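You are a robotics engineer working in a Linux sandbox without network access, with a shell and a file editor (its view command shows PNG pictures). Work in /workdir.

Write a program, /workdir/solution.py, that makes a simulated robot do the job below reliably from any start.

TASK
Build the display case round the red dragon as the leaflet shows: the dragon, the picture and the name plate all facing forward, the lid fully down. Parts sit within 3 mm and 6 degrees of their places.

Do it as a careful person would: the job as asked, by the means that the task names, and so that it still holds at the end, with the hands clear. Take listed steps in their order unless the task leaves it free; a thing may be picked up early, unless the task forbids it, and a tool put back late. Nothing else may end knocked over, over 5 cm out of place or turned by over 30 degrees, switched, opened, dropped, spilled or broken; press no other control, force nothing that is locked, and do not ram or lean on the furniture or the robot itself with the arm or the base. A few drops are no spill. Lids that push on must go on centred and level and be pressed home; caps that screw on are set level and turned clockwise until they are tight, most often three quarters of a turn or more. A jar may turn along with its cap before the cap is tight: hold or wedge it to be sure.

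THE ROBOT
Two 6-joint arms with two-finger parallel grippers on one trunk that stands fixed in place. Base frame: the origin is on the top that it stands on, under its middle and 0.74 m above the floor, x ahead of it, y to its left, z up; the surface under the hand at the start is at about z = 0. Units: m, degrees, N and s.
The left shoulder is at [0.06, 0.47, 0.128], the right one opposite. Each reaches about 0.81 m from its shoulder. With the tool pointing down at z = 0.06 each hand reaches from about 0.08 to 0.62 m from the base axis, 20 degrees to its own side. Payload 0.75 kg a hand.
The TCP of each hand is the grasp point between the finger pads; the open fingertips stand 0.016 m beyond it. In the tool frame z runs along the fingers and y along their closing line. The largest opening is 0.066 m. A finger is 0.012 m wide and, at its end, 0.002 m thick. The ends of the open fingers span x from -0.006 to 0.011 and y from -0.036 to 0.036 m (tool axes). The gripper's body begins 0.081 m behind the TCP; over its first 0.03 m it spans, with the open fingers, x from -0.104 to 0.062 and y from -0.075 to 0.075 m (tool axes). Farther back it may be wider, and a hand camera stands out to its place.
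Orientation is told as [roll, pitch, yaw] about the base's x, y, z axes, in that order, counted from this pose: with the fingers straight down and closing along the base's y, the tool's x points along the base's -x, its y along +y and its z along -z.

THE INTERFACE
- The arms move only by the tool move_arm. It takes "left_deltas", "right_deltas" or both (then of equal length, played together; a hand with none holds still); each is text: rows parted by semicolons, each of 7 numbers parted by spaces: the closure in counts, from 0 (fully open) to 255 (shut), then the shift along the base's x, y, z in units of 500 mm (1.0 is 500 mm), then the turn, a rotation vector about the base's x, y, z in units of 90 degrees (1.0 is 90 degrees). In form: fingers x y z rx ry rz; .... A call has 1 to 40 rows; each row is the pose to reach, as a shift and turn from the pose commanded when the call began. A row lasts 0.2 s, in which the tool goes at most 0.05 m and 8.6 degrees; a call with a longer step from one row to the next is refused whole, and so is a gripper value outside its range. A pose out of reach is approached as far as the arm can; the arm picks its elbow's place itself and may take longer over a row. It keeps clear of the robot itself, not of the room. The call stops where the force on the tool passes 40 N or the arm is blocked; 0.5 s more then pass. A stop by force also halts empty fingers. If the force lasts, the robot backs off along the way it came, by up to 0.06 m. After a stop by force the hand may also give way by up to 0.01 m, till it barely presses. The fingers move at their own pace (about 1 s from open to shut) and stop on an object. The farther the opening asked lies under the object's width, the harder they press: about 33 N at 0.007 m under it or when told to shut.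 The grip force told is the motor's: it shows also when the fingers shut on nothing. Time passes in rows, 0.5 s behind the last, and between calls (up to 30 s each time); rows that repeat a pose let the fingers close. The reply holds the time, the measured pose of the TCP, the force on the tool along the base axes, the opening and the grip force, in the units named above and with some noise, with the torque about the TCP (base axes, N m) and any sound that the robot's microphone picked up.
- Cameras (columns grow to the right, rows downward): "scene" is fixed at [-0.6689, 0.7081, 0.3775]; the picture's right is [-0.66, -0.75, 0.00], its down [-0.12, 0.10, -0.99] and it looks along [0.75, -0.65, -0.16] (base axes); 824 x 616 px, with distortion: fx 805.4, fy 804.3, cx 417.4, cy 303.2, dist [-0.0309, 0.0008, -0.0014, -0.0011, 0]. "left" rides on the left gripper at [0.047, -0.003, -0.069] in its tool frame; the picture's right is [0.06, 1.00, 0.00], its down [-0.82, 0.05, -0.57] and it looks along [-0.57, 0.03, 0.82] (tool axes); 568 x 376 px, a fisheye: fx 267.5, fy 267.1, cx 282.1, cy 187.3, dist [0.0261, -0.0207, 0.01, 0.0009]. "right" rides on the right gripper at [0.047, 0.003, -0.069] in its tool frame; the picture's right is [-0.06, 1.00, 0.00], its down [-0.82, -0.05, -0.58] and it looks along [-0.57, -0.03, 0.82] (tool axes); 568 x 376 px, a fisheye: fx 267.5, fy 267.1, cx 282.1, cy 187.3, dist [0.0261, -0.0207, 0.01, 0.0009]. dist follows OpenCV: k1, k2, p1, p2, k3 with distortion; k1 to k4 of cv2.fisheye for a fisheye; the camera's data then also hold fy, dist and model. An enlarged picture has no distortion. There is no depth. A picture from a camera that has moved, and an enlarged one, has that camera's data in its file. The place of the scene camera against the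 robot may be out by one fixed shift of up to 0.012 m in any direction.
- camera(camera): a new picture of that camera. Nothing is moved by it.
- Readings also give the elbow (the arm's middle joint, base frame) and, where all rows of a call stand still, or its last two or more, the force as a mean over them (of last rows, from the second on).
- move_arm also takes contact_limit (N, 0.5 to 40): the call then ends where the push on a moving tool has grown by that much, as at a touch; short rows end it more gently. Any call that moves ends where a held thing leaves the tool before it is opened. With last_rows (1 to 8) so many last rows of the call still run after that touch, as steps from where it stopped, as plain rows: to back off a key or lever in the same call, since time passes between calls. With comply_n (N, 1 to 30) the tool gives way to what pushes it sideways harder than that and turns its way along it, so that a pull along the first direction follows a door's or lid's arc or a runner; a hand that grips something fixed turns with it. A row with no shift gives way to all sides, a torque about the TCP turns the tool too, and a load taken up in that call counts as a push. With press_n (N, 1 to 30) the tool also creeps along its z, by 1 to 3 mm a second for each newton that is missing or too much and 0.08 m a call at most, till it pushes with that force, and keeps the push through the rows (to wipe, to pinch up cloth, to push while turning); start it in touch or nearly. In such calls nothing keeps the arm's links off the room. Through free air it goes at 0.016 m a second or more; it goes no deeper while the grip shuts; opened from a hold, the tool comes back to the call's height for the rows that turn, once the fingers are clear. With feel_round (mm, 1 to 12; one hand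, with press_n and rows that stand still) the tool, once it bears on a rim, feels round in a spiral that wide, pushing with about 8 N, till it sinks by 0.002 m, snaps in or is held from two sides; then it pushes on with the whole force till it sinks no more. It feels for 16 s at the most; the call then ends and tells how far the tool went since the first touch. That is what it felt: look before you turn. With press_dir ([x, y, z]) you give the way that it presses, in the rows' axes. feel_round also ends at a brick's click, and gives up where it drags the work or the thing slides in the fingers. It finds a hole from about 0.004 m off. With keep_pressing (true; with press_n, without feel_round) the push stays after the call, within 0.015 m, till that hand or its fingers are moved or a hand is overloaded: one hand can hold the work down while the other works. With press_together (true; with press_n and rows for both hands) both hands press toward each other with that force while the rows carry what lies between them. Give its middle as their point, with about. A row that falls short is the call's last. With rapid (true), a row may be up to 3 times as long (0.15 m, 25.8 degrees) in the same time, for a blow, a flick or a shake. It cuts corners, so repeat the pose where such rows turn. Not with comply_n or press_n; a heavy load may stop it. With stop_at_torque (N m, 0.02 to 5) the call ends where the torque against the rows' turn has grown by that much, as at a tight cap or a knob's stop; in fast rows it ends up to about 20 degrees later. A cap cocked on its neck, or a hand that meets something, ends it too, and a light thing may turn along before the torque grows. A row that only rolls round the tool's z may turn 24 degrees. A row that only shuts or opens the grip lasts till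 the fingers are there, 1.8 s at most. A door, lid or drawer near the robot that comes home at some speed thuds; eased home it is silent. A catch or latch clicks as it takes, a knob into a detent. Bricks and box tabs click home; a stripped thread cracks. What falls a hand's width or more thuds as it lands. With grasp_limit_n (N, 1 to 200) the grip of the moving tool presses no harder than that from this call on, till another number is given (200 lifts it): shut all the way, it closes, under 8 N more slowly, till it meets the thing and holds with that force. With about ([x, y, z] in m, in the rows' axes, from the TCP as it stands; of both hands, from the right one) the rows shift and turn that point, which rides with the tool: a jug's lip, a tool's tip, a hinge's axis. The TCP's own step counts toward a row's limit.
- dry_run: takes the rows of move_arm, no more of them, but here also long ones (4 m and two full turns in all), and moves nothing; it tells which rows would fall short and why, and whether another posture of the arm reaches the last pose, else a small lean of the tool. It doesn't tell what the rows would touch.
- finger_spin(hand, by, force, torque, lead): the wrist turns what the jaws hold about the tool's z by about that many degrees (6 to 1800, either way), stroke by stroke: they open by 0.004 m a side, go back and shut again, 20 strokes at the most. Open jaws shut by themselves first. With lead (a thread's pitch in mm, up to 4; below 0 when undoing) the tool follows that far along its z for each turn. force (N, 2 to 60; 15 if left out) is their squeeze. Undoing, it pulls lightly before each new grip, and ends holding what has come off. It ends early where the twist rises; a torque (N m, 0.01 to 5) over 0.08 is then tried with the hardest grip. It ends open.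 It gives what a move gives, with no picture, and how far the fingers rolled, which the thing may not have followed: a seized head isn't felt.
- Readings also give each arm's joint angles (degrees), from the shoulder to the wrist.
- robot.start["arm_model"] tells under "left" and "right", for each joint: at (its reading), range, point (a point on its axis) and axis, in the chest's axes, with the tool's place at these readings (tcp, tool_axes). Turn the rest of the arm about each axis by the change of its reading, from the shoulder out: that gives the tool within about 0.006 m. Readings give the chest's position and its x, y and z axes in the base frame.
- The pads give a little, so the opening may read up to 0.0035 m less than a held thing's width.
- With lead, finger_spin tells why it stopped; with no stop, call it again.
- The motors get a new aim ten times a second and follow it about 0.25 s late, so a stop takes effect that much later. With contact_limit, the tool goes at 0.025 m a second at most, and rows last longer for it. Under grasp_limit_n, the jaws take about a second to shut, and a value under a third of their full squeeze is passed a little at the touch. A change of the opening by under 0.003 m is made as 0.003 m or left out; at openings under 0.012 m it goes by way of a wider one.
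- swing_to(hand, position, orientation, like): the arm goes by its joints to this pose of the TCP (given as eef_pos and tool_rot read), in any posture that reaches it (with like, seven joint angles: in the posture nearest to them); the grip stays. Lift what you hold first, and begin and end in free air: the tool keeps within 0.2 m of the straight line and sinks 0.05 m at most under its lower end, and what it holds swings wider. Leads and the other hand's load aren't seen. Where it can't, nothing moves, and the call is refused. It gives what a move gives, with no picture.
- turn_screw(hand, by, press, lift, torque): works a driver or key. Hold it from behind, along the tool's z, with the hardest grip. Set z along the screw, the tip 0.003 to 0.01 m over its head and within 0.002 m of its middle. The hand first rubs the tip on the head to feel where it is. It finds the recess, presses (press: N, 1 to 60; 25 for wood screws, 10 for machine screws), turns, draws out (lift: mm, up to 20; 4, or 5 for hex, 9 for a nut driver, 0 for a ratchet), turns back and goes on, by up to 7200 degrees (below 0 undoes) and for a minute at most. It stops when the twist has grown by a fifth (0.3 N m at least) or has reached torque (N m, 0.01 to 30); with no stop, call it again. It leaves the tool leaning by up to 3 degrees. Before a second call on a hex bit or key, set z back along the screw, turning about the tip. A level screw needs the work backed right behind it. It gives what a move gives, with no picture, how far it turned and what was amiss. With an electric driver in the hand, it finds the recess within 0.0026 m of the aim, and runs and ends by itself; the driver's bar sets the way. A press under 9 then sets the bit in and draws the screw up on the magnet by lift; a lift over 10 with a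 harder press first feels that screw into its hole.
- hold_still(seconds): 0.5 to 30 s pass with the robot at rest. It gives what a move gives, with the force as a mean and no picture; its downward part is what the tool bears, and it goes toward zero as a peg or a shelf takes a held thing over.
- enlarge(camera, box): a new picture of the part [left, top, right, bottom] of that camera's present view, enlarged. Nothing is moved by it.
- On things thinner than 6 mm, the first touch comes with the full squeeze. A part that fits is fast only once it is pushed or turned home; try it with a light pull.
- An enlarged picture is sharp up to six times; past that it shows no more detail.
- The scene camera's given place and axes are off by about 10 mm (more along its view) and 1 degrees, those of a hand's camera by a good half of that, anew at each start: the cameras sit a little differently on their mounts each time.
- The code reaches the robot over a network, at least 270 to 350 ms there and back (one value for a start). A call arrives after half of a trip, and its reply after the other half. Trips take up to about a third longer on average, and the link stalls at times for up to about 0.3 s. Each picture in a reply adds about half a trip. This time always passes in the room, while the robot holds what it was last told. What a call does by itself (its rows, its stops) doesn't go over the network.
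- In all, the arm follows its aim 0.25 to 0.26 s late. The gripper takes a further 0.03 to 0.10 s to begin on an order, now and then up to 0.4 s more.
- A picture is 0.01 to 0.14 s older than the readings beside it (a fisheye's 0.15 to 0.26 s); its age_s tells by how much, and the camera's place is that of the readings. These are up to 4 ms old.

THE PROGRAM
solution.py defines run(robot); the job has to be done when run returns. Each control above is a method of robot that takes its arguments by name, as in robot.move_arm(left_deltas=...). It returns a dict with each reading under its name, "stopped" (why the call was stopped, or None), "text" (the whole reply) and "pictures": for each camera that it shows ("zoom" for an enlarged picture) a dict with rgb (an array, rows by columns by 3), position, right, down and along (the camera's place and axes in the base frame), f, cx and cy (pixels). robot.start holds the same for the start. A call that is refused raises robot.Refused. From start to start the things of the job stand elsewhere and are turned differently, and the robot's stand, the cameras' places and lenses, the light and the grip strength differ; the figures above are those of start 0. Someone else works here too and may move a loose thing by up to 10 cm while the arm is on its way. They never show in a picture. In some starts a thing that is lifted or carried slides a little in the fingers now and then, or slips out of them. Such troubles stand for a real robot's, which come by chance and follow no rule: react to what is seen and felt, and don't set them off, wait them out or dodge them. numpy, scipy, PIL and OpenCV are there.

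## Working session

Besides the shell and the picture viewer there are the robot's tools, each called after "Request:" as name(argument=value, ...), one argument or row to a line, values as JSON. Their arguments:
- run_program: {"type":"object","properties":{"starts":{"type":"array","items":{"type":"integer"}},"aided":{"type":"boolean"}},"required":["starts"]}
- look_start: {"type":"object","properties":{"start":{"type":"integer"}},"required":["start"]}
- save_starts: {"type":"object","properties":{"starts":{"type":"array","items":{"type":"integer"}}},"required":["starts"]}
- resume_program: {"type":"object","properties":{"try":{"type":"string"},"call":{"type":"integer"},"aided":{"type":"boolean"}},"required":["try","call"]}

Start 0 reads:
time_s: 0.0
left_eef_pos: [0.3261, 0.136, 0.2334]
left_tool_rot: [1.0, 0.8, -0.2]
left_contact_force: [-0.5, 0.4, -0.3]
left_torque: [0.08, 0.0, -0.02]
left_finger_gap: 0.0659
left_grasp_force: 0.0
left_joint angles: [51.4, 14.6, 0.0, 69.7, 0.1, 97.0, 51.1]
left_elbow: [0.1428, 0.3659, 0.4029]
right_eef_pos: [0.3186, -0.1497, 0.2334]
right_tool_rot: [-0.8, 0.9, 0.6]
right_contact_force: [-0.4, 0.1, -0.4]
right_torque: [0.0, -0.02, -0.02]
right_finger_gap: 0.0659
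right_grasp_force: 0.0
right_joint angles: [51.0, 11.2, 0.0, 74.6, 0.2, 95.5, 50.4]
right_elbow: [0.134, -0.3792, 0.4109]
chest position: [0.0, 0.0, 0.1279]
chest axes: [[1.0, 0.0004, 0.0], [-0.0004, 1.0, 0.0], [0.0, 0.0, 1.0]]
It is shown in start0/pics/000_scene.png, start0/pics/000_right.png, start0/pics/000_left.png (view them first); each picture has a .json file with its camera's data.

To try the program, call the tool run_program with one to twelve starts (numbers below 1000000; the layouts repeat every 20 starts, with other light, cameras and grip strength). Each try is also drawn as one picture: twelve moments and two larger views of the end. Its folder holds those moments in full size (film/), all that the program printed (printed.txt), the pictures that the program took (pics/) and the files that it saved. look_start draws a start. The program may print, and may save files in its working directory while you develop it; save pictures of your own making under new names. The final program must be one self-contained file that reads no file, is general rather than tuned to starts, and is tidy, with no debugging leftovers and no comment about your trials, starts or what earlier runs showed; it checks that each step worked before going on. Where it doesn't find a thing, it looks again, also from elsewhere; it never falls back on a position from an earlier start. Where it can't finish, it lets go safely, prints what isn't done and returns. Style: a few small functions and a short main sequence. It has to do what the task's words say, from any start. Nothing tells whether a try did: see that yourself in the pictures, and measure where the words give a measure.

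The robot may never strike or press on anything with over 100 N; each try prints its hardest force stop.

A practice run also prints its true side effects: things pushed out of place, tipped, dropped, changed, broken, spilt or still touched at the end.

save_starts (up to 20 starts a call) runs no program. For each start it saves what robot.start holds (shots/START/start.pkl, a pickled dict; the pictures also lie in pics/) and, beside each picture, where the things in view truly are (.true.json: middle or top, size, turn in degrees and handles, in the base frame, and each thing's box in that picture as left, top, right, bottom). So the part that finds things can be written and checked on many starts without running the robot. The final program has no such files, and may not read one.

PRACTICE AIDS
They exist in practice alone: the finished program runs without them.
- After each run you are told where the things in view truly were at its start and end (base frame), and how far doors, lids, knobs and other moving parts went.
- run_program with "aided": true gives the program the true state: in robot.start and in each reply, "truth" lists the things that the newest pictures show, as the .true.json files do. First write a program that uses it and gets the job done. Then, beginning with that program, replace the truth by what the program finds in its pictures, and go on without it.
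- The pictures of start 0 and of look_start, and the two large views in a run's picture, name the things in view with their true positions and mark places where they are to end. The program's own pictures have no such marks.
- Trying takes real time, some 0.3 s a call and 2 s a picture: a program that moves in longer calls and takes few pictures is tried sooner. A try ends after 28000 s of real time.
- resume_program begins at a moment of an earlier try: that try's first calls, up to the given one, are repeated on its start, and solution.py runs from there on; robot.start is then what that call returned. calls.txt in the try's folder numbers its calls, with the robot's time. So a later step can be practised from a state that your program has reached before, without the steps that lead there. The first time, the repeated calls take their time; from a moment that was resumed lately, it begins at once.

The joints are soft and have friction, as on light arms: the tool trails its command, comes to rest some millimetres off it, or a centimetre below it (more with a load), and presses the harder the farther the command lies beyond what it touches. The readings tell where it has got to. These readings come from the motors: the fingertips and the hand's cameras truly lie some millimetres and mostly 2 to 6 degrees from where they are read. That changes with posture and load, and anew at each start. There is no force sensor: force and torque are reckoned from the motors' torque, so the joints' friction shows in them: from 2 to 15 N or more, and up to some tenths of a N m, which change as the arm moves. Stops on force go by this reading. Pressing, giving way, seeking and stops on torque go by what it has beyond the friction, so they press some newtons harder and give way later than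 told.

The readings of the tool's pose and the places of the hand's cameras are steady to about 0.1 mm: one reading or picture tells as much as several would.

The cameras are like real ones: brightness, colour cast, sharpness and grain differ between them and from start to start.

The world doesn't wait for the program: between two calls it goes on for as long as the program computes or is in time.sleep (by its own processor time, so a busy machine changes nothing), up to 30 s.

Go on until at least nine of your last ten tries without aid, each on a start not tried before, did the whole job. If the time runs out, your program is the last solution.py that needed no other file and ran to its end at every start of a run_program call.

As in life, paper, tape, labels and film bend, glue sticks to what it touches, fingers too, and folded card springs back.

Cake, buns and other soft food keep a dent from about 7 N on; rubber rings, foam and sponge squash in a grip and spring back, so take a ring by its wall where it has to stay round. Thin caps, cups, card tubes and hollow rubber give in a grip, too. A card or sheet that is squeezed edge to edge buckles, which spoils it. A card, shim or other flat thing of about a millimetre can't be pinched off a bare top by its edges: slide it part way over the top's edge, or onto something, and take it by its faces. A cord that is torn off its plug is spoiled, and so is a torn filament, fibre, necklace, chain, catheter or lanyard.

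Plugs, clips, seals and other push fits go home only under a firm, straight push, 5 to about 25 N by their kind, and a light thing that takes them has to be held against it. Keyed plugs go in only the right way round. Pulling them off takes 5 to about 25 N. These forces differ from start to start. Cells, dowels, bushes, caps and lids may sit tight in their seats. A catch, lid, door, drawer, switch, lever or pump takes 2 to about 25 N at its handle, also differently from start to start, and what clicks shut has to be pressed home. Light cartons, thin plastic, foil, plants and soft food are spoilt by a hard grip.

```bash
cd /workdir && ls -laR . | head -50 && cat start0/pics/*.json; nproc; free -g; python3 -c "import cv2, scipy, numpy; print(cv2.__version__, scipy.__version__, numpy.__version__)"
```

```text
.:
total 16
drwxr-xr-x  4 agent agent 4096 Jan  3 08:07 .
drwxr-xr-x 22 root  root  4096 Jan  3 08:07 ..
drwxr-xr-x  2 agent agent 4096 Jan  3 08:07 pics
drwxr-xr-x  3 agent agent 4096 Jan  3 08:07 start0

./pics:
total 8
drwxr-xr-x 2 agent agent 4096 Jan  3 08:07 .
drwxr-xr-x 4 agent agent 4096 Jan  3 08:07 ..

./start0:
total 12
drwxr-xr-x 3 agent agent 4096 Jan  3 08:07 .
drwxr-xr-x 4 agent agent 4096 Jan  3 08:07 ..
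drwxr-xr-x 2 agent agent 4096 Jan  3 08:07 pics

./start0/pics:
total 1428
drwxr-xr-x 2 agent agent   4096 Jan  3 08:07 .
drwxr-xr-x 3 agent agent   4096 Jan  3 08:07 ..
-rw-r--r-- 1 agent agent    271 Jan  1  1970 000_left.json
-rw-r--r-- 1 agent agent 334394 Jan  1  1970 000_left.png
-rw-r--r-- 1 agent agent    273 Jan  1  1970 000_right.json
-rw-r--r-- 1 agent agent 336921 Jan  1  1970 000_right.png
-rw-r--r-- 1 agent agent    277 Jan  1  1970 000_scene.json
-rw-r--r-- 1 agent agent 765415 Jan  1  1970 000_scene.png
{"position": [0.2799, 0.1317, 0.302], "right": [-0.0561, 0.9983, 0.0163], "down": [0.8251, 0.0372, 0.5638], "along": [0.5622, 0.0451, -0.8258], "f": 267.5, "cx": 282.1, "cy": 187.3, "fy": 267.1, "dist": [0.0261, -0.0207, 0.01, 0.0009], "model": "fisheye", "age_s": 0.195}{"position": [0.2726, -0.1466, 0.3031], "right": [0.0486, 0.9987, -0.0158], "down": [0.8259, -0.0314, 0.563], "along": [0.5617, -0.0404, -0.8263], "f": 267.5, "cx": 282.1, "cy": 187.3, "fy": 267.1, "dist": [0.0261, -0.0207, 0.01, 0.0009], "model": "fisheye", "age_s": 0.22}{"position": [-0.6689, 0.7081, 0.3775], "right": [-0.656, -0.7548, 0.0], "down": [-0.1198, 0.1041, -0.9873], "along": [0.7452, -0.6477, -0.1587], "f": 805.4, "cx": 417.4, "cy": 303.2, "fy": 804.3, "dist": [-0.0309, 0.0008, -0.0014, -0.0011, 0], "model": "radial", "age_s": 0.1}2
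               total        used        free      shared  buff/cache   available
Mem:               3           0           3           0           0           3
Swap:              0           0           0
4.12.0 1.16.1 2.3.5
```

View /workdir/start0/pics/000_scene.png

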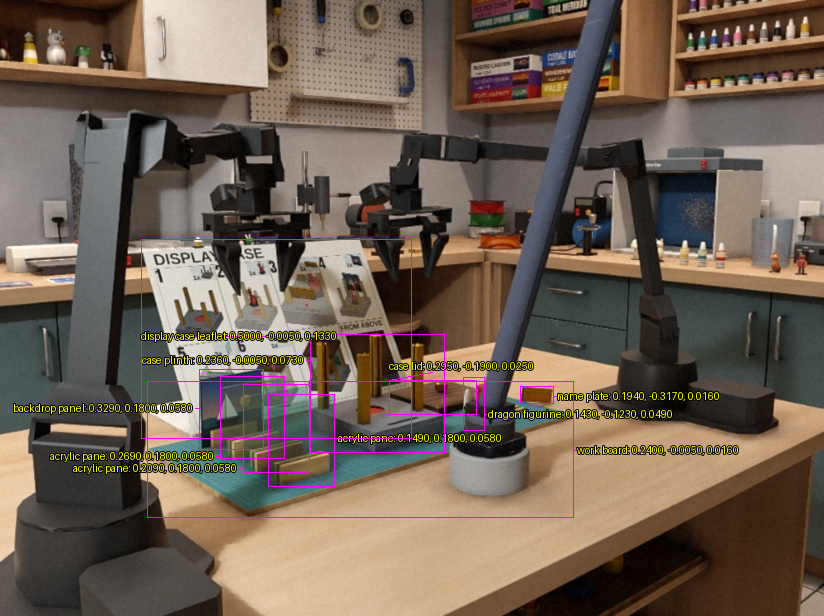

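View /workdir/start0/pics/000_right.png

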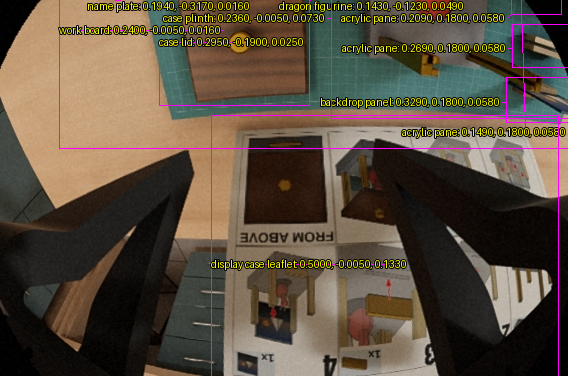

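View /workdir/start0/pics/000_left.png

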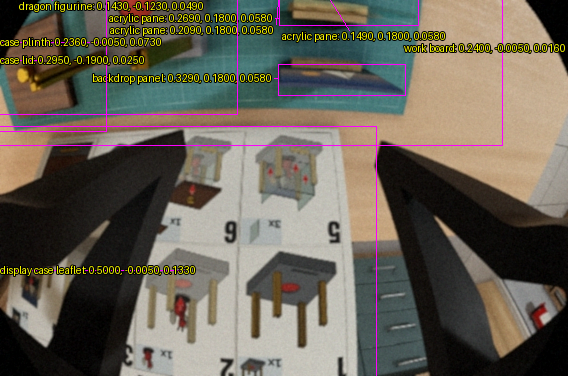

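Request:
save_starts(
  starts=[0,1,2,3,4,5,6,7,8,9,10,11,12,13,14,15,16,17,18,19],
)

```text
shots/0: start.pkl, pics/000_scene.true.json, pics/000_right.true.json, pics/000_left.true.json
shots/1: start.pkl, pics/000_scene.true.json, pics/000_right.true.json, pics/000_left.true.json
shots/2: start.pkl, pics/000_scene.true.json, pics/000_right.true.json, pics/000_left.true.json
shots/3: start.pkl, pics/000_scene.true.json, pics/000_right.true.json, pics/000_left.true.json
shots/4: start.pkl, pics/000_scene.true.json, pics/000_right.true.json, pics/000_left.true.json
shots/5: start.pkl, pics/000_scene.true.json, pics/000_right.true.json, pics/000_left.true.json
shots/6: start.pkl, pics/000_scene.true.json, pics/000_right.true.json, pics/000_left.true.json
shots/7: start.pkl, pics/000_scene.true.json, pics/000_right.true.json, pics/000_left.true.json
shots/8: start.pkl, pics/000_scene.true.json, pics/000_right.true.json, pics/000_left.true.json
shots/9: start.pkl, pics/000_scene.true.json, pics/000_right.true.json, pics/000_left.true.json
shots/10: start.pkl, pics/000_scene.true.json, pics/000_right.true.json, pics/000_left.true.json
shots/11: start.pkl, pics/000_scene.true.json, pics/000_right.true.json, pics/000_left.true.json
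shots/12: start.pkl, pics/000_scene.true.json, pics/000_right.true.json, pics/000_left.true.json
shots/13: start.pkl, pics/000_scene.true.json, pics/000_right.true.json, pics/000_left.true.json
shots/14: start.pkl, pics/000_scene.true.json, pics/000_right.true.json, pics/000_left.true.json
shots/15: start.pkl, pics/000_scene.true.json, pics/000_right.true.json, pics/000_left.true.json
shots/16: start.pkl, pics/000_scene.true.json, pics/000_right.true.json, pics/000_left.true.json
shots/17: start.pkl, pics/000_scene.true.json, pics/000_right.true.json, pics/000_left.true.json
shots/18: start.pkl, pics/000_scene.true.json, pics/000_right.true.json, pics/000_left.true.json
shots/19: start.pkl, pics/000_scene.true.json, pics/000_right.true.json, pics/000_left.true.json
```

Request:
look_start(
  start=1,
)

```text
time_s: 0.0
left_eef_pos: [0.3198, 0.2706, 0.2791]
left_tool_rot: [0.8, 0.9, -0.1]
left_contact_force: [-0.7, 0.1, -0.4]
left_torque: [-0.01, 0.0, -0.06]
left_finger_gap: 0.066
left_grasp_force: 0.1
left_joint angles: [37.5, -4.6, 0.0, 85.6, 0.0, 100.2, 37.4]
left_elbow: [0.088, 0.448, 0.4321]
right_eef_pos: [0.2866, -0.0089, 0.2313]
right_tool_rot: [-1.3, 0.8, 0.6]
right_contact_force: [1.0, 2.4, 1.4]
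right_torque: [-0.05, 0.04, 0.01]
right_finger_gap: 0.066
right_grasp_force: 0.0
right_joint angles: [63.8, 41.2, 0.0, 25.9, 0.2, 114.3, 63.3]
right_elbow: [0.1669, -0.2521, 0.3149]
chest position: [-0.0001, 0.0001, 0.1281]
chest axes: [[1.0, 0.0, 0.0], [0.0, 1.0, 0.0], [0.0, 0.0, 1.0]]
pictures: runs/002_start1/pics/000_scene.png, runs/002_start1/pics/000_right.png, runs/002_start1/pics/000_left.png
```

```bash
cd /workdir && cat shots/0/pics/000_scene.true.json; echo; python3 -c "
import pickle
d=pickle.load(open('shots/0/start.pkl','rb'))
for k,v in d.items():
    if k=='pictures':
        for c,p in v.items(): print(c,{a:(b if a!='rgb' else b.shape) for a,b in p.items()})
    else: print(k,v)
"; ls shots/0/pics
```

```text
{"time_s": 0.0, "things": [{"name": "dragon figurine", "centre": [0.143, -0.123, 0.049], "size": [0.044, 0.044, 0.081], "yaw": -80.0, "tilt": 0, "foot_top_z": [0.008, 0.089], "box": [463, 377, 484, 430]}, {"name": "name plate", "centre": [0.194, -0.317, 0.016], "size": [0.056, 0.007, 0.024], "yaw": -109.0, "tilt": 10, "foot_top_z": [0.0, 0.033], "box": [520, 386, 553, 403]}, {"name": "backdrop panel", "centre": [0.329, 0.18, 0.058], "size": [0.095, 0.003, 0.099], "yaw": -90.0, "tilt": 1, "foot_top_z": [0.008, 0.107], "box": [199, 369, 263, 449]}, {"name": "acrylic pane", "centre": [0.269, 0.18, 0.058], "size": [0.095, 0.003, 0.099], "yaw": -90.0, "tilt": 1, "foot_top_z": [0.008, 0.107], "box": [220, 377, 284, 460]}, {"name": "acrylic pane", "centre": [0.209, 0.18, 0.058], "size": [0.095, 0.003, 0.099], "yaw": -90.0, "tilt": 1, "foot_top_z": [0.008, 0.107], "box": [243, 384, 309, 472]}, {"name": "acrylic pane", "centre": [0.149, 0.18, 0.058], "size": [0.095, 0.003, 0.099], "yaw": -90.0, "tilt": 1, "foot_top_z": [0.008, 0.107], "box": [268, 394, 334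, 486]}, {"name": "case lid", "centre": [0.295, -0.19, 0.025], "size": [0.124, 0.124, 0.033], "yaw": -90.0, "tilt": 0, "foot_top_z": [0.008, 0.041], "box": [389, 380, 476, 414]}, {"name": "case plinth", "centre": [0.236, -0.005, 0.073], "size": [0.128, 0.156, 0.13], "yaw": -90.0, "tilt": 0, "foot_top_z": [0.008, 0.138], "box": [310, 334, 444, 452]}, {"name": "display case leaflet", "centre": [0.5, -0.005, 0.133], "size": [0.42, 0.193, 0.265], "yaw": -90.0, "tilt": 0, "foot_top_z": [0.0, 0.265], "box": [141, 239, 411, 438]}, {"name": "work board", "centre": [0.24, -0.005, 0.016], "size": [0.58, 0.28, 0.032], "yaw": -90.0, "tilt": 0, "foot_top_z": [0.0, 0.032], "box": [147, 381, 573, 517]}]}
stopped None
text time_s: 0.0
left_eef_pos: [0.3261, 0.136, 0.2334]
left_tool_rot: [1.0, 0.8, -0.2]
left_contact_force: [-0.5, 0.4, -0.3]
left_torque: [0.08, 0.0, -0.02]
left_finger_gap: 0.0659
left_grasp_force: 0.0
left_joint angles: [51.4, 14.6, 0.0, 69.7, 0.1, 97.0, 51.1]
left_elbow: [0.1428, 0.3659, 0.4029]
right_eef_pos: [0.3186, -0.1497, 0.2334]
right_tool_rot: [-0.8, 0.9, 0.6]
right_contact_force: [-0.4, 0.1, -0.4]
right_torque: [0.0, -0.02, -0.02]
right_finger_gap: 0.0659
right_grasp_force: 0.0
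right_joint angles: [51.0, 11.2, 0.0, 74.6, 0.2, 95.5, 50.4]
right_elbow: [0.134, -0.3792, 0.4109]
chest position: [0.0, 0.0, 0.1279]
chest axes: [[1.0, 0.0004, 0.0], [-0.0004, 1.0, 0.0], [0.0, 0.0, 1.0]]
time_s 0.0
left_eef_pos [0.3261, 0.136, 0.2334]
left_tool_rot [1.0, 0.8, -0.2]
left_contact_force [-0.5, 0.4, -0.3]
left_torque [0.08, 0.0, -0.02]
left_finger_gap 0.0659
left_grasp_force 0.0
left_joint angles [51.4, 14.6, 0.0, 69.7, 0.1, 97.0, 51.1]
left_elbow [0.1428, 0.3659, 0.4029]
right_eef_pos [0.3186, -0.1497, 0.2334]
right_tool_rot [-0.8, 0.9, 0.6]
right_contact_force [-0.4, 0.1, -0.4]
right_torque [0.0, -0.02, -0.02]
right_finger_gap 0.0659
right_grasp_force 0.0
right_joint angles [51.0, 11.2, 0.0, 74.6, 0.2, 95.5, 50.4]
right_elbow [0.134, -0.3792, 0.4109]
chest position [0.0, 0.0, 0.1279]
chest axes [[1.0, 0.0004, 0.0], [-0.0004, 1.0, 0.0], [0.0, 0.0, 1.0]]
scene {'position': array([-0.6689,  0.7081,  0.3775]), 'right': array([-0.656 , -0.7548,  0.    ]), 'down': array([-0.1198,  0.1041, -0.9873]), 'along': array([ 0.7452, -0.6477, -0.1587]), 'f': 805.4, 'cx': 417.4, 'cy': 303.2, 'fy': 804.3, 'dist': array([-0.0309,  0.0008, -0.0014, -0.0011,  0.    ]), 'model': 'radial', 'age_s': 0.1, 'rgb': (616, 824, 3)}
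right {'position': array([ 0.2726, -0.1466,  0.3031]), 'right': array([ 0.0486,  0.9987, -0.0158]), 'down': array([ 0.8259, -0.0314,  0.563 ]), 'along': array([ 0.5617, -0.0404, -0.8263]), 'f': 267.5, 'cx': 282.1, 'cy': 187.3, 'fy': 267.1, 'dist': array([ 0.0261, -0.0207,  0.01  ,  0.0009]), 'model': 'fisheye', 'age_s': 0.22, 'rgb': (376, 568, 3)}
left {'position': array([0.2799, 0.1317, 0.302 ]), 'right': array([-0.0561,  0.9983,  0.0163]), 'down': array([0.8251, 0.0372, 0.5638]), 'along': array([ 0.5622,  0.0451, -0.8258]), 'f': 267.5, 'cx': 282.1, 'cy': 187.3, 'fy': 267.1, 'dist': array([ 0.0261, -0.0207,  0.01  ,  0.0009]), 'model': 'fisheye', 'age_s': 0.195, 'rgb': (376, 568, 3)}
arm_model {'left': {'at': [51.44, 14.59, 0.0, 69.74, 0.08, 96.97, 51.15], 'range': [[-175.0, 175.0], [-104.0, 70.0], [0.0, 0.0], [2.0, 178.0], [-175.0, 175.0], [-105.0, 126.0], [-175.0, 175.0]], 'point': [[0.06, 0.47, -0.048], [0.06, 0.47, 0.0], [0.06, 0.47, 0.0], [0.143, 0.3659, 0.2754], [0.2671, 0.2103, 0.2951], [0.3291, 0.1324, 0.305], [0.3275, 0.1342, 0.2003]], 'axis': [[0.0, 0.0, -1.0], [0.7819, 0.6234, 0.0], [0.0, 0.0, 0.0], [0.7819, 0.6234, 0.0], [-0.6203, 0.7781, -0.0989], [0.782, 0.6233, -0.0014], [0.0152, -0.0167, 0.9997]], 'slides': [False, False, False, False, False, False, False], 'tcp': [0.3262, 0.1358, 0.1053], 'tool_axes': [[-0.9999, 0.0043, 0.0144], [0.0045, 0.9999, 0.0167], [-0.0144, 0.0167, -0.9998]]}, 'right': {'at': [50.99, 11.18, 0.0, 74.56, 0.21, 95.47, 50.38], 'range': [[-175.0, 175.0], [-104.0, 70.0], [0.0, 0.0], [2.0, 178.0], [-175.0, 175.0], [-105.0, 126.0], [-175.0, 175.0]], 'point': [[0.06, -0.47, -0.048], [0.06, -0.47, 0.0], [0.06, -0.47, 0.0], [0.1334, -0.3794, 0.2828], [0.2589, -0.2244, 0.2977], [0.3217, -0.1469, 0.3051], [0.32, -0.1484, 0.2004]], 'axis': [[0.0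, 0.0, 1.0], [-0.7771, 0.6294, 0.0], [0.0, 0.0, 0.0], [-0.7771, 0.6294, 0.0], [0.6277, 0.7749, 0.0744], [-0.7773, 0.6292, 0.0037], [-0.0162, -0.0141, -0.9998]], 'slides': [False, False, False, False, False, False, False], 'tcp': [0.3185, -0.1497, 0.1054], 'tool_axes': [[-0.9998, -0.0101, 0.0155], [-0.0103, 0.9999, -0.0139], [-0.0154, -0.014, -0.9998]]}}
000_left.json
000_left.png
000_left.true.json
000_right.json
000_right.png
000_right.true.json
000_scene.json
000_scene.png
000_scene.true.json
```

View /workdir/runs/002_start1/pics/000_scene.png

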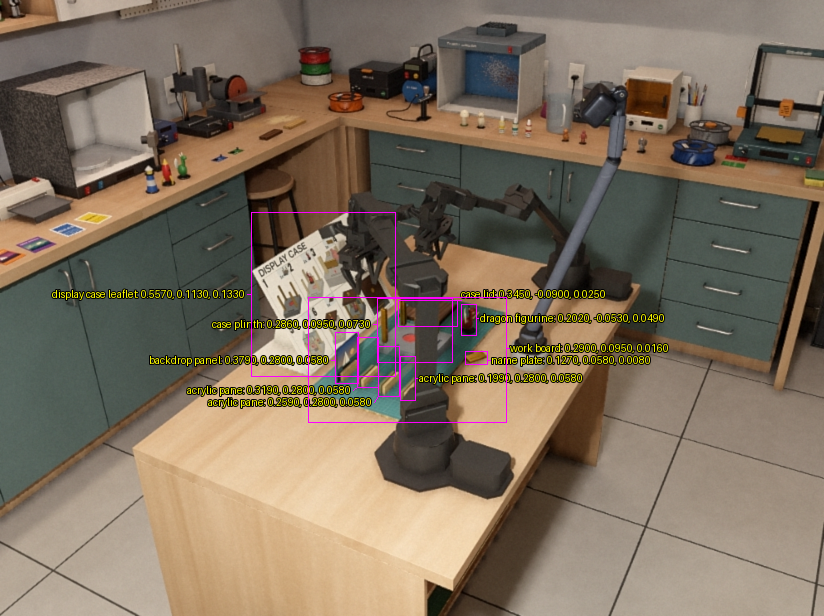

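```bash
cd /workdir && python3 -c "
import pickle,json,glob
for s in range(20):
    d=pickle.load(open(f'shots/{s}/start.pkl','rb'))
    T={}
    for c in ['scene','left','right']:
        for t in json.load(open(f'shots/{s}/pics/000_{c}.true.json'))['things']:
            T[(t['name'],tuple(t['centre']))]=t
    print('==',s,'cam',d['pictures']['scene']['position'],d['pictures']['scene']['f'],d['pictures']['scene']['rgb'].shape,d['pictures']['left']['f'],d['pictures']['left']['rgb'].shape,'L',d['left_eef_pos'],'R',d['right_eef_pos'], d['arm_model']['left']['point'][1], d['chest position'])
    for k,t in sorted(T.items()):
        print('   ',t['name'][:14].ljust(14),t['centre'],t['size'] if s<3 or t['name'] in ('name plate',) else '',t['yaw'],t['tilt'],t['foot_top_z'] if t['name'] in ('name plate',) else '', {a:b for a,b in t.items() if a not in ('name','centre','size','yaw','tilt','foot_top_z','box')} or '')
"
```

```text
== 0 cam [-0.6689  0.7081  0.3775] 805.4 (616, 824, 3) 267.5 (376, 568, 3) L [0.3261, 0.136, 0.2334] R [0.3186, -0.1497, 0.2334] [0.06, 0.47, 0.0] [0.0, 0.0, 0.1279]
    acrylic pane   [0.149, 0.18, 0.058] [0.095, 0.003, 0.099] -90.0 1  
    acrylic pane   [0.209, 0.18, 0.058] [0.095, 0.003, 0.099] -90.0 1  
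    acrylic pane   [0.269, 0.18, 0.058] [0.095, 0.003, 0.099] -90.0 1  
    backdrop panel [0.329, 0.18, 0.058] [0.095, 0.003, 0.099] -90.0 1  
    case lid       [0.295, -0.19, 0.025] [0.124, 0.124, 0.033] -90.0 0  
    case plinth    [0.236, -0.005, 0.073] [0.128, 0.156, 0.13] -90.0 0  
    display case l [0.5, -0.005, 0.133] [0.42, 0.193, 0.265] -90.0 0  
    dragon figurin [0.143, -0.123, 0.049] [0.044, 0.044, 0.081] -80.0 0  
    name plate     [0.194, -0.317, 0.016] [0.056, 0.007, 0.024] -109.0 10 [0.0, 0.033] 
    work board     [0.24, -0.005, 0.016] [0.58, 0.28, 0.032] -90.0 0  
== 1 cam [-0.579   1.6782  1.1664] 805.4 (616, 824, 3) 267.5 (376, 568, 3) L [0.3198, 0.2706, 0.2791] R [0.2866, -0.0089, 0.2313] [0.06, 0.47, 0.0] [-0.0001, 0.0001, 0.1281]
    acrylic pane   [0.199, 0.28, 0.058] [0.095, 0.003, 0.099] -90.0 1  
    acrylic pane   [0.259, 0.28, 0.058] [0.095, 0.003, 0.099] -90.0 1  
    acrylic pane   [0.319, 0.28, 0.058] [0.095, 0.003, 0.099] -90.0 1  
    backdrop panel [0.379, 0.28, 0.058] [0.095, 0.003, 0.099] -90.0 1  
    case lid       [0.345, -0.09, 0.025] [0.124, 0.124, 0.033] -90.0 0  
    case plinth    [0.286, 0.095, 0.073] [0.128, 0.156, 0.13] -90.0 0  
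    display case l [0.557, 0.113, 0.133] [0.42, 0.193, 0.265] -91.0 0  
    dragon figurin [0.202, -0.053, 0.049] [0.044, 0.044, 0.081] -61.0 0  
    name plate     [0.127, 0.058, 0.008] [0.056, 0.007, 0.024] 63.0 102 [0.0, 0.015] 
    work board     [0.29, 0.095, 0.016] [0.58, 0.28, 0.032] -90.0 0  
== 2 cam [-0.4319  0.6489  0.9019] 805.4 (616, 824, 3) 267.5 (376, 568, 3) L [0.3439, 0.0791, 0.2319] R [0.3026, -0.1824, 0.2911] [0.06, 0.47, 0.0] [0.0002, -0.0, 0.1281]
    acrylic pane   [0.149, 0.13, 0.058] [0.095, 0.003, 0.099] -90.0 1  
    acrylic pane   [0.209, 0.13, 0.058] [0.095, 0.003, 0.099] -90.0 1  
    acrylic pane   [0.269, 0.13, 0.058] [0.095, 0.003, 0.099] -90.0 1  
    backdrop panel [0.329, 0.13, 0.058] [0.095, 0.003, 0.099] -90.0 1  
    case lid       [0.295, -0.24, 0.025] [0.124, 0.124, 0.033] -90.0 0  
    case plinth    [0.236, -0.055, 0.073] [0.128, 0.156, 0.13] -90.0 0  
    display case l [0.504, -0.042, 0.133] [0.42, 0.193, 0.265] -89.0 0  
    dragon figurin [0.081, -0.193, 0.045] [0.044, 0.044, 0.081] 50.0 17  
    name plate     [0.181, -0.238, 0.02] [0.056, 0.007, 0.024] -5.0 0 [0.008, 0.032] 
    work board     [0.24, -0.055, 0.016] [0.58, 0.28, 0.032] -90.0 0  
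== 3 cam [-0.1286  0.557   1.1254] 805.4 (616, 824, 3) 267.5 (376, 568, 3) L [0.3176, 0.1538, 0.2333] R [0.2787, -0.0688, 0.2727] [0.06, 0.47, 0.0] [0.0001, -0.0001, 0.1279]
    acrylic pane   [0.249, 0.18, 0.058]  -90.0 1  
    acrylic pane   [0.309, 0.18, 0.058]  -90.0 1  
    acrylic pane   [0.369, 0.18, 0.058]  -90.0 1  
    backdrop panel [0.429, 0.18, 0.058]  -90.0 1  
    case lid       [0.395, -0.19, 0.025]  -90.0 0  
    case plinth    [0.336, -0.005, 0.073]  -90.0 0  
    display case l [0.6, -0.005, 0.133]  -90.0 0  
    dragon figurin [0.203, -0.027, 0.049]  2.0 0  
    name plate     [0.254, -0.161, 0.02] [0.056, 0.007, 0.024] -117.0 0 [0.008, 0.032] 
    work board     [0.34, -0.005, 0.016]  -90.0 0  
== 4 cam [-0.4051  0.6421  1.4144] 805.4 (616, 824, 3) 267.5 (376, 568, 3) L [0.3412, 0.0899, 0.2578] R [0.3126, -0.164, 0.2335] [0.06, 0.47, 0.0] [-0.0001, 0.0001, 0.1279]
    acrylic pane   [0.249, 0.13, 0.058]  -90.0 1  
    acrylic pane   [0.309, 0.13, 0.058]  -90.0 1  
    acrylic pane   [0.369, 0.13, 0.058]  -90.0 1  
    backdrop panel [0.429, 0.13, 0.058]  -90.0 1  
    case lid       [0.381, -0.267, 0.025]  -171.0 0  
    case plinth    [0.336, -0.055, 0.073]  -90.0 0  
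    display case l [0.6, -0.058, 0.133]  -90.0 0  
    dragon figurin [0.208, -0.172, 0.049]  117.0 0  
    name plate     [0.258, -0.205, 0.02] [0.056, 0.007, 0.024] -81.0 0 [0.008, 0.032] 
    work board     [0.34, -0.055, 0.016]  -90.0 0  
== 5 cam [-0.0085  0.357   0.8351] 684.6 (616, 824, 3) 267.5 (376, 568, 3) L [0.3569, 0.2168, 0.2332] R [0.3348, -0.1072, 0.2329] [0.06, 0.47, 0.0] [-0.0001, -0.0001, 0.128]
    acrylic pane   [0.199, 0.23, 0.058]  -90.0 1  
    acrylic pane   [0.259, 0.23, 0.058]  -90.0 1  
    acrylic pane   [0.319, 0.23, 0.058]  -90.0 1  
    backdrop panel [0.379, 0.23, 0.058]  -90.0 1  
    case lid       [0.345, -0.14, 0.025]  -90.0 0  
    case plinth    [0.286, 0.045, 0.073]  -90.0 0  
    display case l [0.55, 0.045, 0.133]  -90.0 0  
    dragon figurin [0.29, -0.32, 0.014]  174.0 99  
    name plate     [0.206, -0.162, 0.02] [0.056, 0.007, 0.024] -90.0 0 [0.008, 0.032] 
    work board     [0.29, 0.045, 0.016]  -90.0 0  
== 6 cam [-0.2667 -0.5201  0.6114] 805.4 (616, 824, 3) 267.5 (376, 568, 3) L [0.3275, 0.2607, 0.2558] R [0.3476, -0.0506, 0.2316] [0.06, 0.47, 0.0] [-0.0001, -0.0001, 0.1281]
    acrylic pane   [0.149, 0.23, 0.058]  -90.0 1  
    acrylic pane   [0.209, 0.23, 0.058]  -90.0 1  
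    acrylic pane   [0.269, 0.23, 0.058]  -90.0 1  
    backdrop panel [0.329, 0.23, 0.058]  -90.0 1  
    case lid       [0.259, -0.153, 0.025]  -99.0 0  
    case plinth    [0.236, 0.045, 0.073]  -90.0 0  
    display case l [0.505, 0.026, 0.133]  -90.0 0  
    dragon figurin [0.077, -0.108, 0.044]  -108.0 13  
    name plate     [0.133, -0.176, 0.02] [0.056, 0.007, 0.024] -66.0 0 [0.008, 0.032] 
    work board     [0.24, 0.045, 0.016]  -90.0 0  
== 7 cam [-0.1641 -0.5366  0.8228] 805.4 (616, 824, 3) 267.5 (376, 568, 3) L [0.2871, 0.0169, 0.2319] R [0.4169, -0.4355, 0.2551] [0.06, 0.47, 0.0] [-0.0002, -0.0001, 0.1279]
    acrylic pane   [0.199, 0.08, 0.058]  -90.0 1  
    acrylic pane   [0.259, 0.08, 0.058]  -90.0 1  
    acrylic pane   [0.319, 0.08, 0.058]  -90.0 1  
    backdrop panel [0.379, 0.08, 0.058]  -90.0 1  
    case lid       [0.366, -0.327, 0.025]  -168.0 0  
    case plinth    [0.286, -0.105, 0.073]  -90.0 0  
    display case l [0.556, -0.116, 0.133]  -91.0 0  
    dragon figurin [0.167, -0.288, 0.049]  -11.0 0  
    name plate     [0.218, -0.201, 0.02] [0.056, 0.007, 0.024] -174.0 0 [0.008, 0.032] 
    work board     [0.29, -0.105, 0.016]  -90.0 0  
== 8 cam [-0.0766 -0.6193  1.1449] 805.4 (616, 824, 3) 267.5 (376, 568, 3) L [0.3452, 0.2357, 0.2336] R [0.272, -0.0935, 0.283] [0.06, 0.47, 0.0] [0.0002, 0.0001, 0.128]
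    acrylic pane   [0.249, 0.18, 0.058]  -90.0 1  
    acrylic pane   [0.309, 0.18, 0.058]  -90.0 1  
    acrylic pane   [0.369, 0.18, 0.058]  -90.0 1  
    backdrop panel [0.429, 0.18, 0.058]  -90.0 1  
    case lid       [0.411, -0.184, 0.025]  -77.0 0  
    case plinth    [0.336, -0.005, 0.073]  -90.0 0  
    display case l [0.6, -0.005, 0.133]  -90.0 0  
    dragon figurin [0.207, 0.026, 0.049]  119.0 0  
    name plate     [0.201, -0.093, 0.02] [0.056, 0.007, 0.024] 144.0 0 [0.008, 0.032] 
    work board     [0.34, -0.005, 0.016]  -90.0 0  
== 9 cam [-0.1968  0.5157  0.6584] 792.2 (616, 824, 3) 267.5 (376, 568, 3) L [0.3365, 0.1038, 0.2325] R [0.3104, -0.169, 0.2697] [0.06, 0.47, 0.0] [0.0003, 0.0, 0.1281]
    acrylic pane   [0.149, 0.18, 0.058]  -90.0 1  
    acrylic pane   [0.209, 0.18, 0.058]  -90.0 1  
    acrylic pane   [0.269, 0.18, 0.058]  -90.0 1  
    backdrop panel [0.329, 0.18, 0.058]  -90.0 1  
    case lid       [0.278, -0.172, 0.025]  71.0 0  
    case plinth    [0.236, -0.005, 0.073]  -90.0 0  
    display case l [0.495, 0.005, 0.133]  -89.0 0  
    dragon figurin [0.12, -0.228, 0.049]  39.0 0  
    name plate     [0.29, -0.315, 0.008] [0.056, 0.007, 0.024] -155.0 100 [0.0, 0.016] 
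    work board     [0.24, -0.005, 0.016]  -90.0 0  
== 10 cam [-0.5787 -1.0159  1.006 ] 805.4 (616, 824, 3) 267.5 (376, 568, 3) L [0.3034, 0.1817, 0.2651] R [0.3352, -0.1038, 0.2323] [0.06, 0.47, 0.0] [-0.0002, 0.0, 0.1279]
    acrylic pane   [0.249, 0.23, 0.058]  -90.0 1  
    acrylic pane   [0.309, 0.23, 0.058]  -90.0 1  
    acrylic pane   [0.369, 0.23, 0.058]  -90.0 1  
    backdrop panel [0.429, 0.23, 0.058]  -90.0 1  
    case lid       [0.403, -0.123, 0.025]  -13.0 0  
    case plinth    [0.336, 0.045, 0.073]  -90.0 0  
    display case l [0.6, 0.045, 0.133]  -90.0 0  
    dragon figurin [0.233, -0.068, 0.049]  -117.0 0  
    name plate     [0.423, -0.232, 0.02] [0.056, 0.007, 0.024] 170.0 0 [0.008, 0.032] 
    work board     [0.34, 0.045, 0.016]  -90.0 0  
== 11 cam [-0.1406 -0.4203  0.8205] 680.6 (616, 824, 3) 267.5 (376, 568, 3) L [0.3193, 0.15, 0.2331] R [0.3273, -0.1299, 0.2324] [0.06, 0.47, 0.0] [0.0002, -0.0001, 0.128]
    acrylic pane   [0.149, 0.18, 0.058]  -90.0 1  
    acrylic pane   [0.209, 0.18, 0.058]  -90.0 1  
    acrylic pane   [0.269, 0.18, 0.058]  -90.0 1  
    backdrop panel [0.329, 0.18, 0.058]  -90.0 1  
    case lid       [0.295, -0.19, 0.025]  -90.0 0  
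    case plinth    [0.236, -0.005, 0.073]  -90.0 0  
    display case l [0.503, -0.071, 0.133]  -89.0 0  
    dragon figurin [0.116, -0.228, 0.049]  -46.0 0  
    name plate     [0.081, -0.013, 0.008] [0.056, 0.007, 0.024] -117.0 100 [0.0, 0.016] 
    work board     [0.24, -0.005, 0.016]  -90.0 0  
== 12 cam [-0.909   1.292   1.3961] 805.4 (616, 824, 3) 267.5 (376, 568, 3) L [0.3119, 0.1658, 0.2335] R [0.3276, -0.127, 0.2321] [0.06, 0.47, 0.0] [0.0001, 0.0, 0.128]
    acrylic pane   [0.199, 0.23, 0.058]  -90.0 1  
    acrylic pane   [0.259, 0.23, 0.058]  -90.0 1  
    acrylic pane   [0.319, 0.23, 0.058]  -90.0 1  
    backdrop panel [0.379, 0.23, 0.058]  -90.0 1  
    case lid       [0.342, -0.18, 0.025]  97.0 0  
    case plinth    [0.286, 0.045, 0.073]  -90.0 0  
    display case l [0.554, 0.092, 0.133]  -90.0 0  
    dragon figurin [0.154, -0.16, 0.049]  48.0 0  
    name plate     [0.242, -0.152, 0.02] [0.056, 0.007, 0.024] -56.0 0 [0.008, 0.032] 
    work board     [0.29, 0.045, 0.016]  -90.0 0  
== 13 cam [-0.2087  0.5786  0.5945] 805.4 (616, 824, 3) 267.5 (376, 568, 3) L [0.3121, 0.1668, 0.2563] R [0.3189, -0.1492, 0.2337] [0.06, 0.47, 0.0] [-0.0001, -0.0, 0.1279]
    acrylic pane   [0.149, 0.18, 0.058]  -90.0 1  
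    acrylic pane   [0.209, 0.18, 0.058]  -90.0 1  
    acrylic pane   [0.269, 0.18, 0.058]  -90.0 1  
    backdrop panel [0.329, 0.18, 0.058]  -90.0 1  
    case lid       [0.311, -0.155, 0.025]  -179.0 0  
    case plinth    [0.236, -0.005, 0.073]  -90.0 0  
    display case l [0.501, 0.038, 0.133]  -91.0 0  
    dragon figurin [0.119, -0.12, 0.049]  177.0 0  
    name plate     [0.319, -0.27, 0.02] [0.056, 0.007, 0.024] -156.0 0 [0.008, 0.032] 
    work board     [0.24, -0.005, 0.016]  -90.0 0  
== 14 cam [-0.2045  0.5103  0.5916] 805.4 (616, 824, 3) 267.5 (376, 568, 3) L [0.342, 0.0842, 0.2318] R [0.302, -0.1839, 0.2984] [0.06, 0.47, 0.0] [0.0001, -0.0001, 0.1279]
    acrylic pane   [0.149, 0.18, 0.058]  -90.0 1  
    acrylic pane   [0.209, 0.18, 0.058]  -90.0 1  
    acrylic pane   [0.269, 0.18, 0.058]  -90.0 1  
    backdrop panel [0.329, 0.18, 0.058]  -90.0 1  
    case lid       [0.271, -0.165, 0.025]  88.0 0  
    case plinth    [0.236, -0.005, 0.073]  -90.0 0  
    display case l [0.505, 0.043, 0.133]  -89.0 0  
    dragon figurin [0.328, -0.284, 0.049]  -107.0 0  
    name plate     [0.134, -0.223, 0.02] [0.056, 0.007, 0.024] -150.0 0 [0.008, 0.032] 
    work board     [0.24, -0.005, 0.016]  -90.0 0  
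== 15 cam [-0.3797 -1.0177  1.4067] 805.4 (616, 824, 3) 267.5 (376, 568, 3) L [0.35, 0.3952, 0.2864] R [0.3939, -0.4696, 0.2017] [0.06, 0.47, 0.0] [-0.0001, 0.0001, 0.1279]
    acrylic pane   [0.199, 0.28, 0.058]  -90.0 1  
    acrylic pane   [0.259, 0.28, 0.058]  -90.0 1  
    acrylic pane   [0.319, 0.28, 0.058]  -90.0 1  
    backdrop panel [0.379, 0.28, 0.058]  -90.0 1  
    case lid       [0.33, -0.07, 0.025]  -82.0 0  
    case plinth    [0.286, 0.095, 0.073]  -90.0 0  
    display case l [0.552, 0.069, 0.133]  -91.0 0  
    dragon figurin [0.167, 0.057, 0.049]  -84.0 0  
    name plate     [0.16, -0.097, 0.02] [0.056, 0.007, 0.024] 178.0 0 [0.008, 0.032] 
    work board     [0.29, 0.095, 0.016]  -90.0 0  
== 16 cam [-0.2005 -0.6131  1.0881] 805.4 (616, 824, 3) 267.5 (376, 568, 3) L [0.3196, 0.15, 0.2333] R [0.331, -0.118, 0.233] [0.06, 0.47, 0.0] [-0.0001, 0.0001, 0.1281]
    acrylic pane   [0.199, 0.23, 0.058]  -90.0 1  
    acrylic pane   [0.259, 0.23, 0.058]  -90.0 1  
    acrylic pane   [0.319, 0.23, 0.058]  -90.0 1  
    backdrop panel [0.379, 0.23, 0.058]  -90.0 1  
    case lid       [0.35, -0.168, 0.025]  -80.0 0  
    case plinth    [0.286, 0.045, 0.073]  -90.0 0  
    display case l [0.553, -0.006, 0.133]  -90.0 0  
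    dragon figurin [0.169, -0.182, 0.049]  173.0 0  
    name plate     [0.142, -0.092, 0.018] [0.056, 0.007, 0.024] 158.0 15 [0.0, 0.037] 
    work board     [0.29, 0.045, 0.016]  -90.0 0  
== 17 cam [-0.4362 -0.5204  0.9819] 805.4 (616, 824, 3) 267.5 (376, 568, 3) L [0.35, 0.2809, 0.2676] R [0.3464, -0.0592, 0.2315] [0.06, 0.47, 0.0] [-0.0, -0.0, 0.1282]
    acrylic pane   [0.149, 0.23, 0.058]  -90.0 1  
    acrylic pane   [0.209, 0.23, 0.058]  -90.0 1  
    acrylic pane   [0.269, 0.23, 0.058]  -90.0 1  
    backdrop panel [0.329, 0.23, 0.058]  -90.0 1  
    case lid       [0.264, -0.099, 0.025]  0.0 0  
    case plinth    [0.236, 0.045, 0.073]  -90.0 0  
    display case l [0.499, 0.062, 0.133]  -88.0 0  
    dragon figurin [0.103, -0.027, 0.049]  -83.0 0  
    name plate     [0.114, 0.115, 0.02] [0.056, 0.007, 0.024] -143.0 0 [0.008, 0.032] 
    work board     [0.24, 0.045, 0.016]  -90.0 0  
== 18 cam [-0.0609  0.4374  0.8298] 805.4 (616, 824, 3) 267.5 (376, 568, 3) L [0.3149, 0.1599, 0.2332] R [0.3143, -0.1587, 0.2337] [0.06, 0.47, 0.0] [0.0, 0.0002, 0.128]
    acrylic pane   [0.149, 0.18, 0.058]  -90.0 1  
    acrylic pane   [0.209, 0.18, 0.058]  -90.0 1  
    acrylic pane   [0.269, 0.18, 0.058]  -90.0 1  
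    backdrop panel [0.329, 0.18, 0.058]  -90.0 1  
    case lid       [0.315, -0.211, 0.025]  77.0 0  
    case plinth    [0.236, -0.005, 0.073]  -90.0 0  
    display case l [0.5, -0.005, 0.133]  -90.0 0  
    dragon figurin [0.145, -0.146, 0.049]  178.0 0  
    name plate     [0.116, -0.076, 0.02] [0.056, 0.007, 0.024] -38.0 0 [0.008, 0.032] 
    work board     [0.24, -0.005, 0.016]  -90.0 0  
== 19 cam [0.0545 0.233  0.901 ] 699.5 (616, 824, 3) 267.5 (376, 568, 3) L [0.3576, 0.216, 0.2338] R [0.2654, -0.1127, 0.2844] [0.06, 0.47, 0.0] [0.0, 0.0, 0.1279]
    acrylic pane   [0.199, 0.23, 0.058]  -90.0 1  
    acrylic pane   [0.259, 0.23, 0.058]  -90.0 1  
    acrylic pane   [0.319, 0.23, 0.058]  -90.0 1  
    backdrop panel [0.379, 0.23, 0.058]  -90.0 1  
    case lid       [0.366, -0.111, 0.025]  -178.0 0  
    case plinth    [0.286, 0.045, 0.073]  -90.0 0  
    display case l [0.55, 0.045, 0.133]  -90.0 0  
    dragon figurin [0.27, -0.266, 0.045]  81.0 14  
    name plate     [0.166, -0.166, 0.02] [0.056, 0.007, 0.024] -122.0 0 [0.008, 0.032] 
    work board     [0.29, 0.045, 0.016]  -90.0 0  
```

```bash
cd /workdir && python3 -c "
import pickle,numpy as np
from PIL import Image
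ims=[pickle.load(open(f'shots/{s}/start.pkl','rb'))['pictures']['scene']['rgb'] for s in (5,6,9,19)]
Image.fromarray(np.vstack([np.hstack(ims[:2]),np.hstack(ims[2:])])).save('/tmp/a.png')
"
```

```text
(no output)
```

View /tmp/a.png

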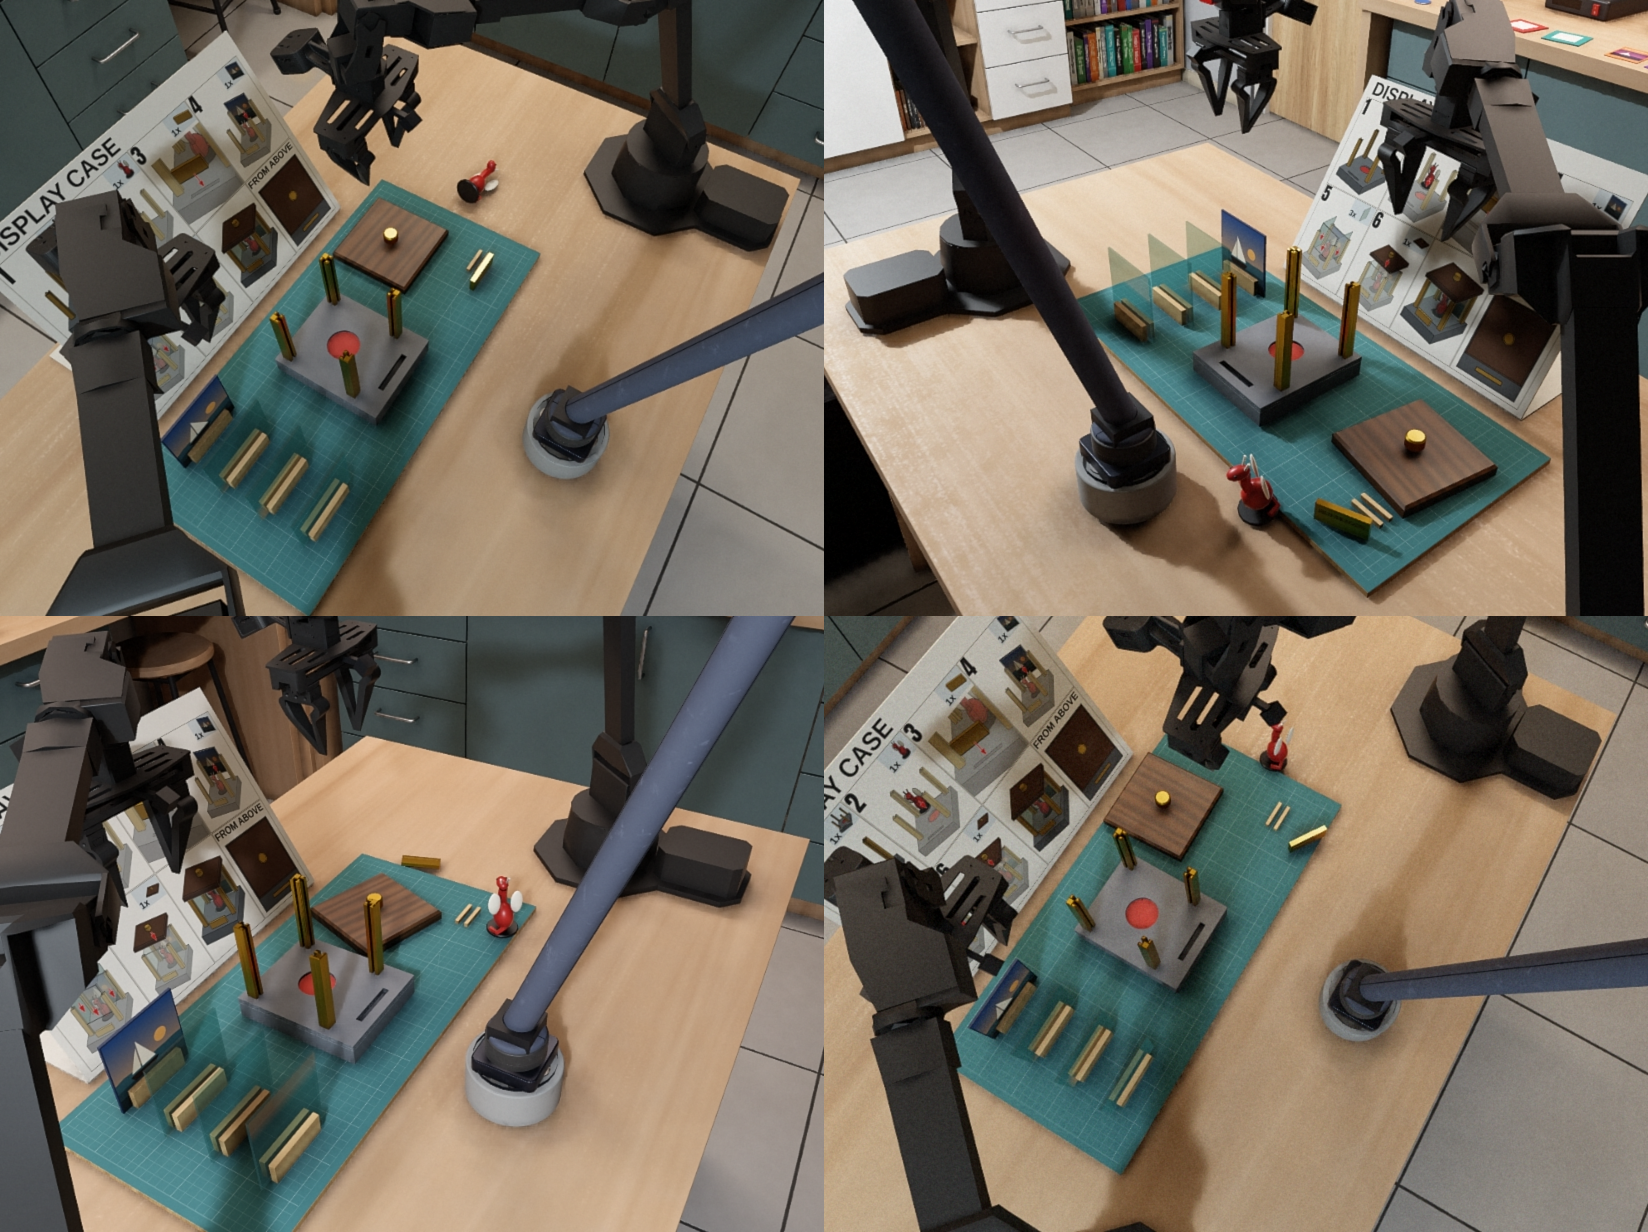

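```bash
mkdir -p /workdir/dev && cd /workdir && cat > solution.py <<'EOF'
import numpy as np, cv2, pickle
def proj(p,P):
    d=np.asarray(P)-p['position']
    return np.array([p['cx']+p['f']*(d@p['right'])/(d@p['along']), p['cy']+p['f']*(d@p['down'])/(d@p['along'])]), p['f']/(d@p['along'])
def run(robot):
    T={t['name']:t for t in robot.start['truth']}
    print(robot.start['truth'][0])
    r=robot.swing_to(hand='left',position=[0.35,0.55,0.25],orientation=[0,0,0]); print(r['text'])
    r=robot.swing_to(hand='right',position=[0.35,-0.55,0.25],orientation=[0,0,0]); print(r.keys())
    p=robot.camera(camera='scene')['pictures']['scene']
    def zoom(P,h):
        c,s=proj(p,P); h*=s
        r=robot.enlarge(camera='scene',box=[int(max(0,c[0]-h)),int(max(0,c[1]-h)),int(min(824,c[0]+h)),int(min(616,c[1]+h))])
        z=r['pictures']['zoom']; print({k:(v.shape if k=='rgb' else v) for k,v in z.items()})
    L=np.array(T['display case leaflet']['centre'])
    zoom(L+[0,0.1,0],0.16); zoom(L+[0,-0.1,0],0.16)
    zoom(T['case plinth']['centre'],0.11)
    zoom(T['dragon figurine']['centre'],0.06)
    zoom(T['name plate']['centre'],0.06)
    zoom(T['case lid']['centre'],0.09)
    zoom(T['backdrop panel']['centre'],0.1)
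EOF
```

```text
(no output)
```

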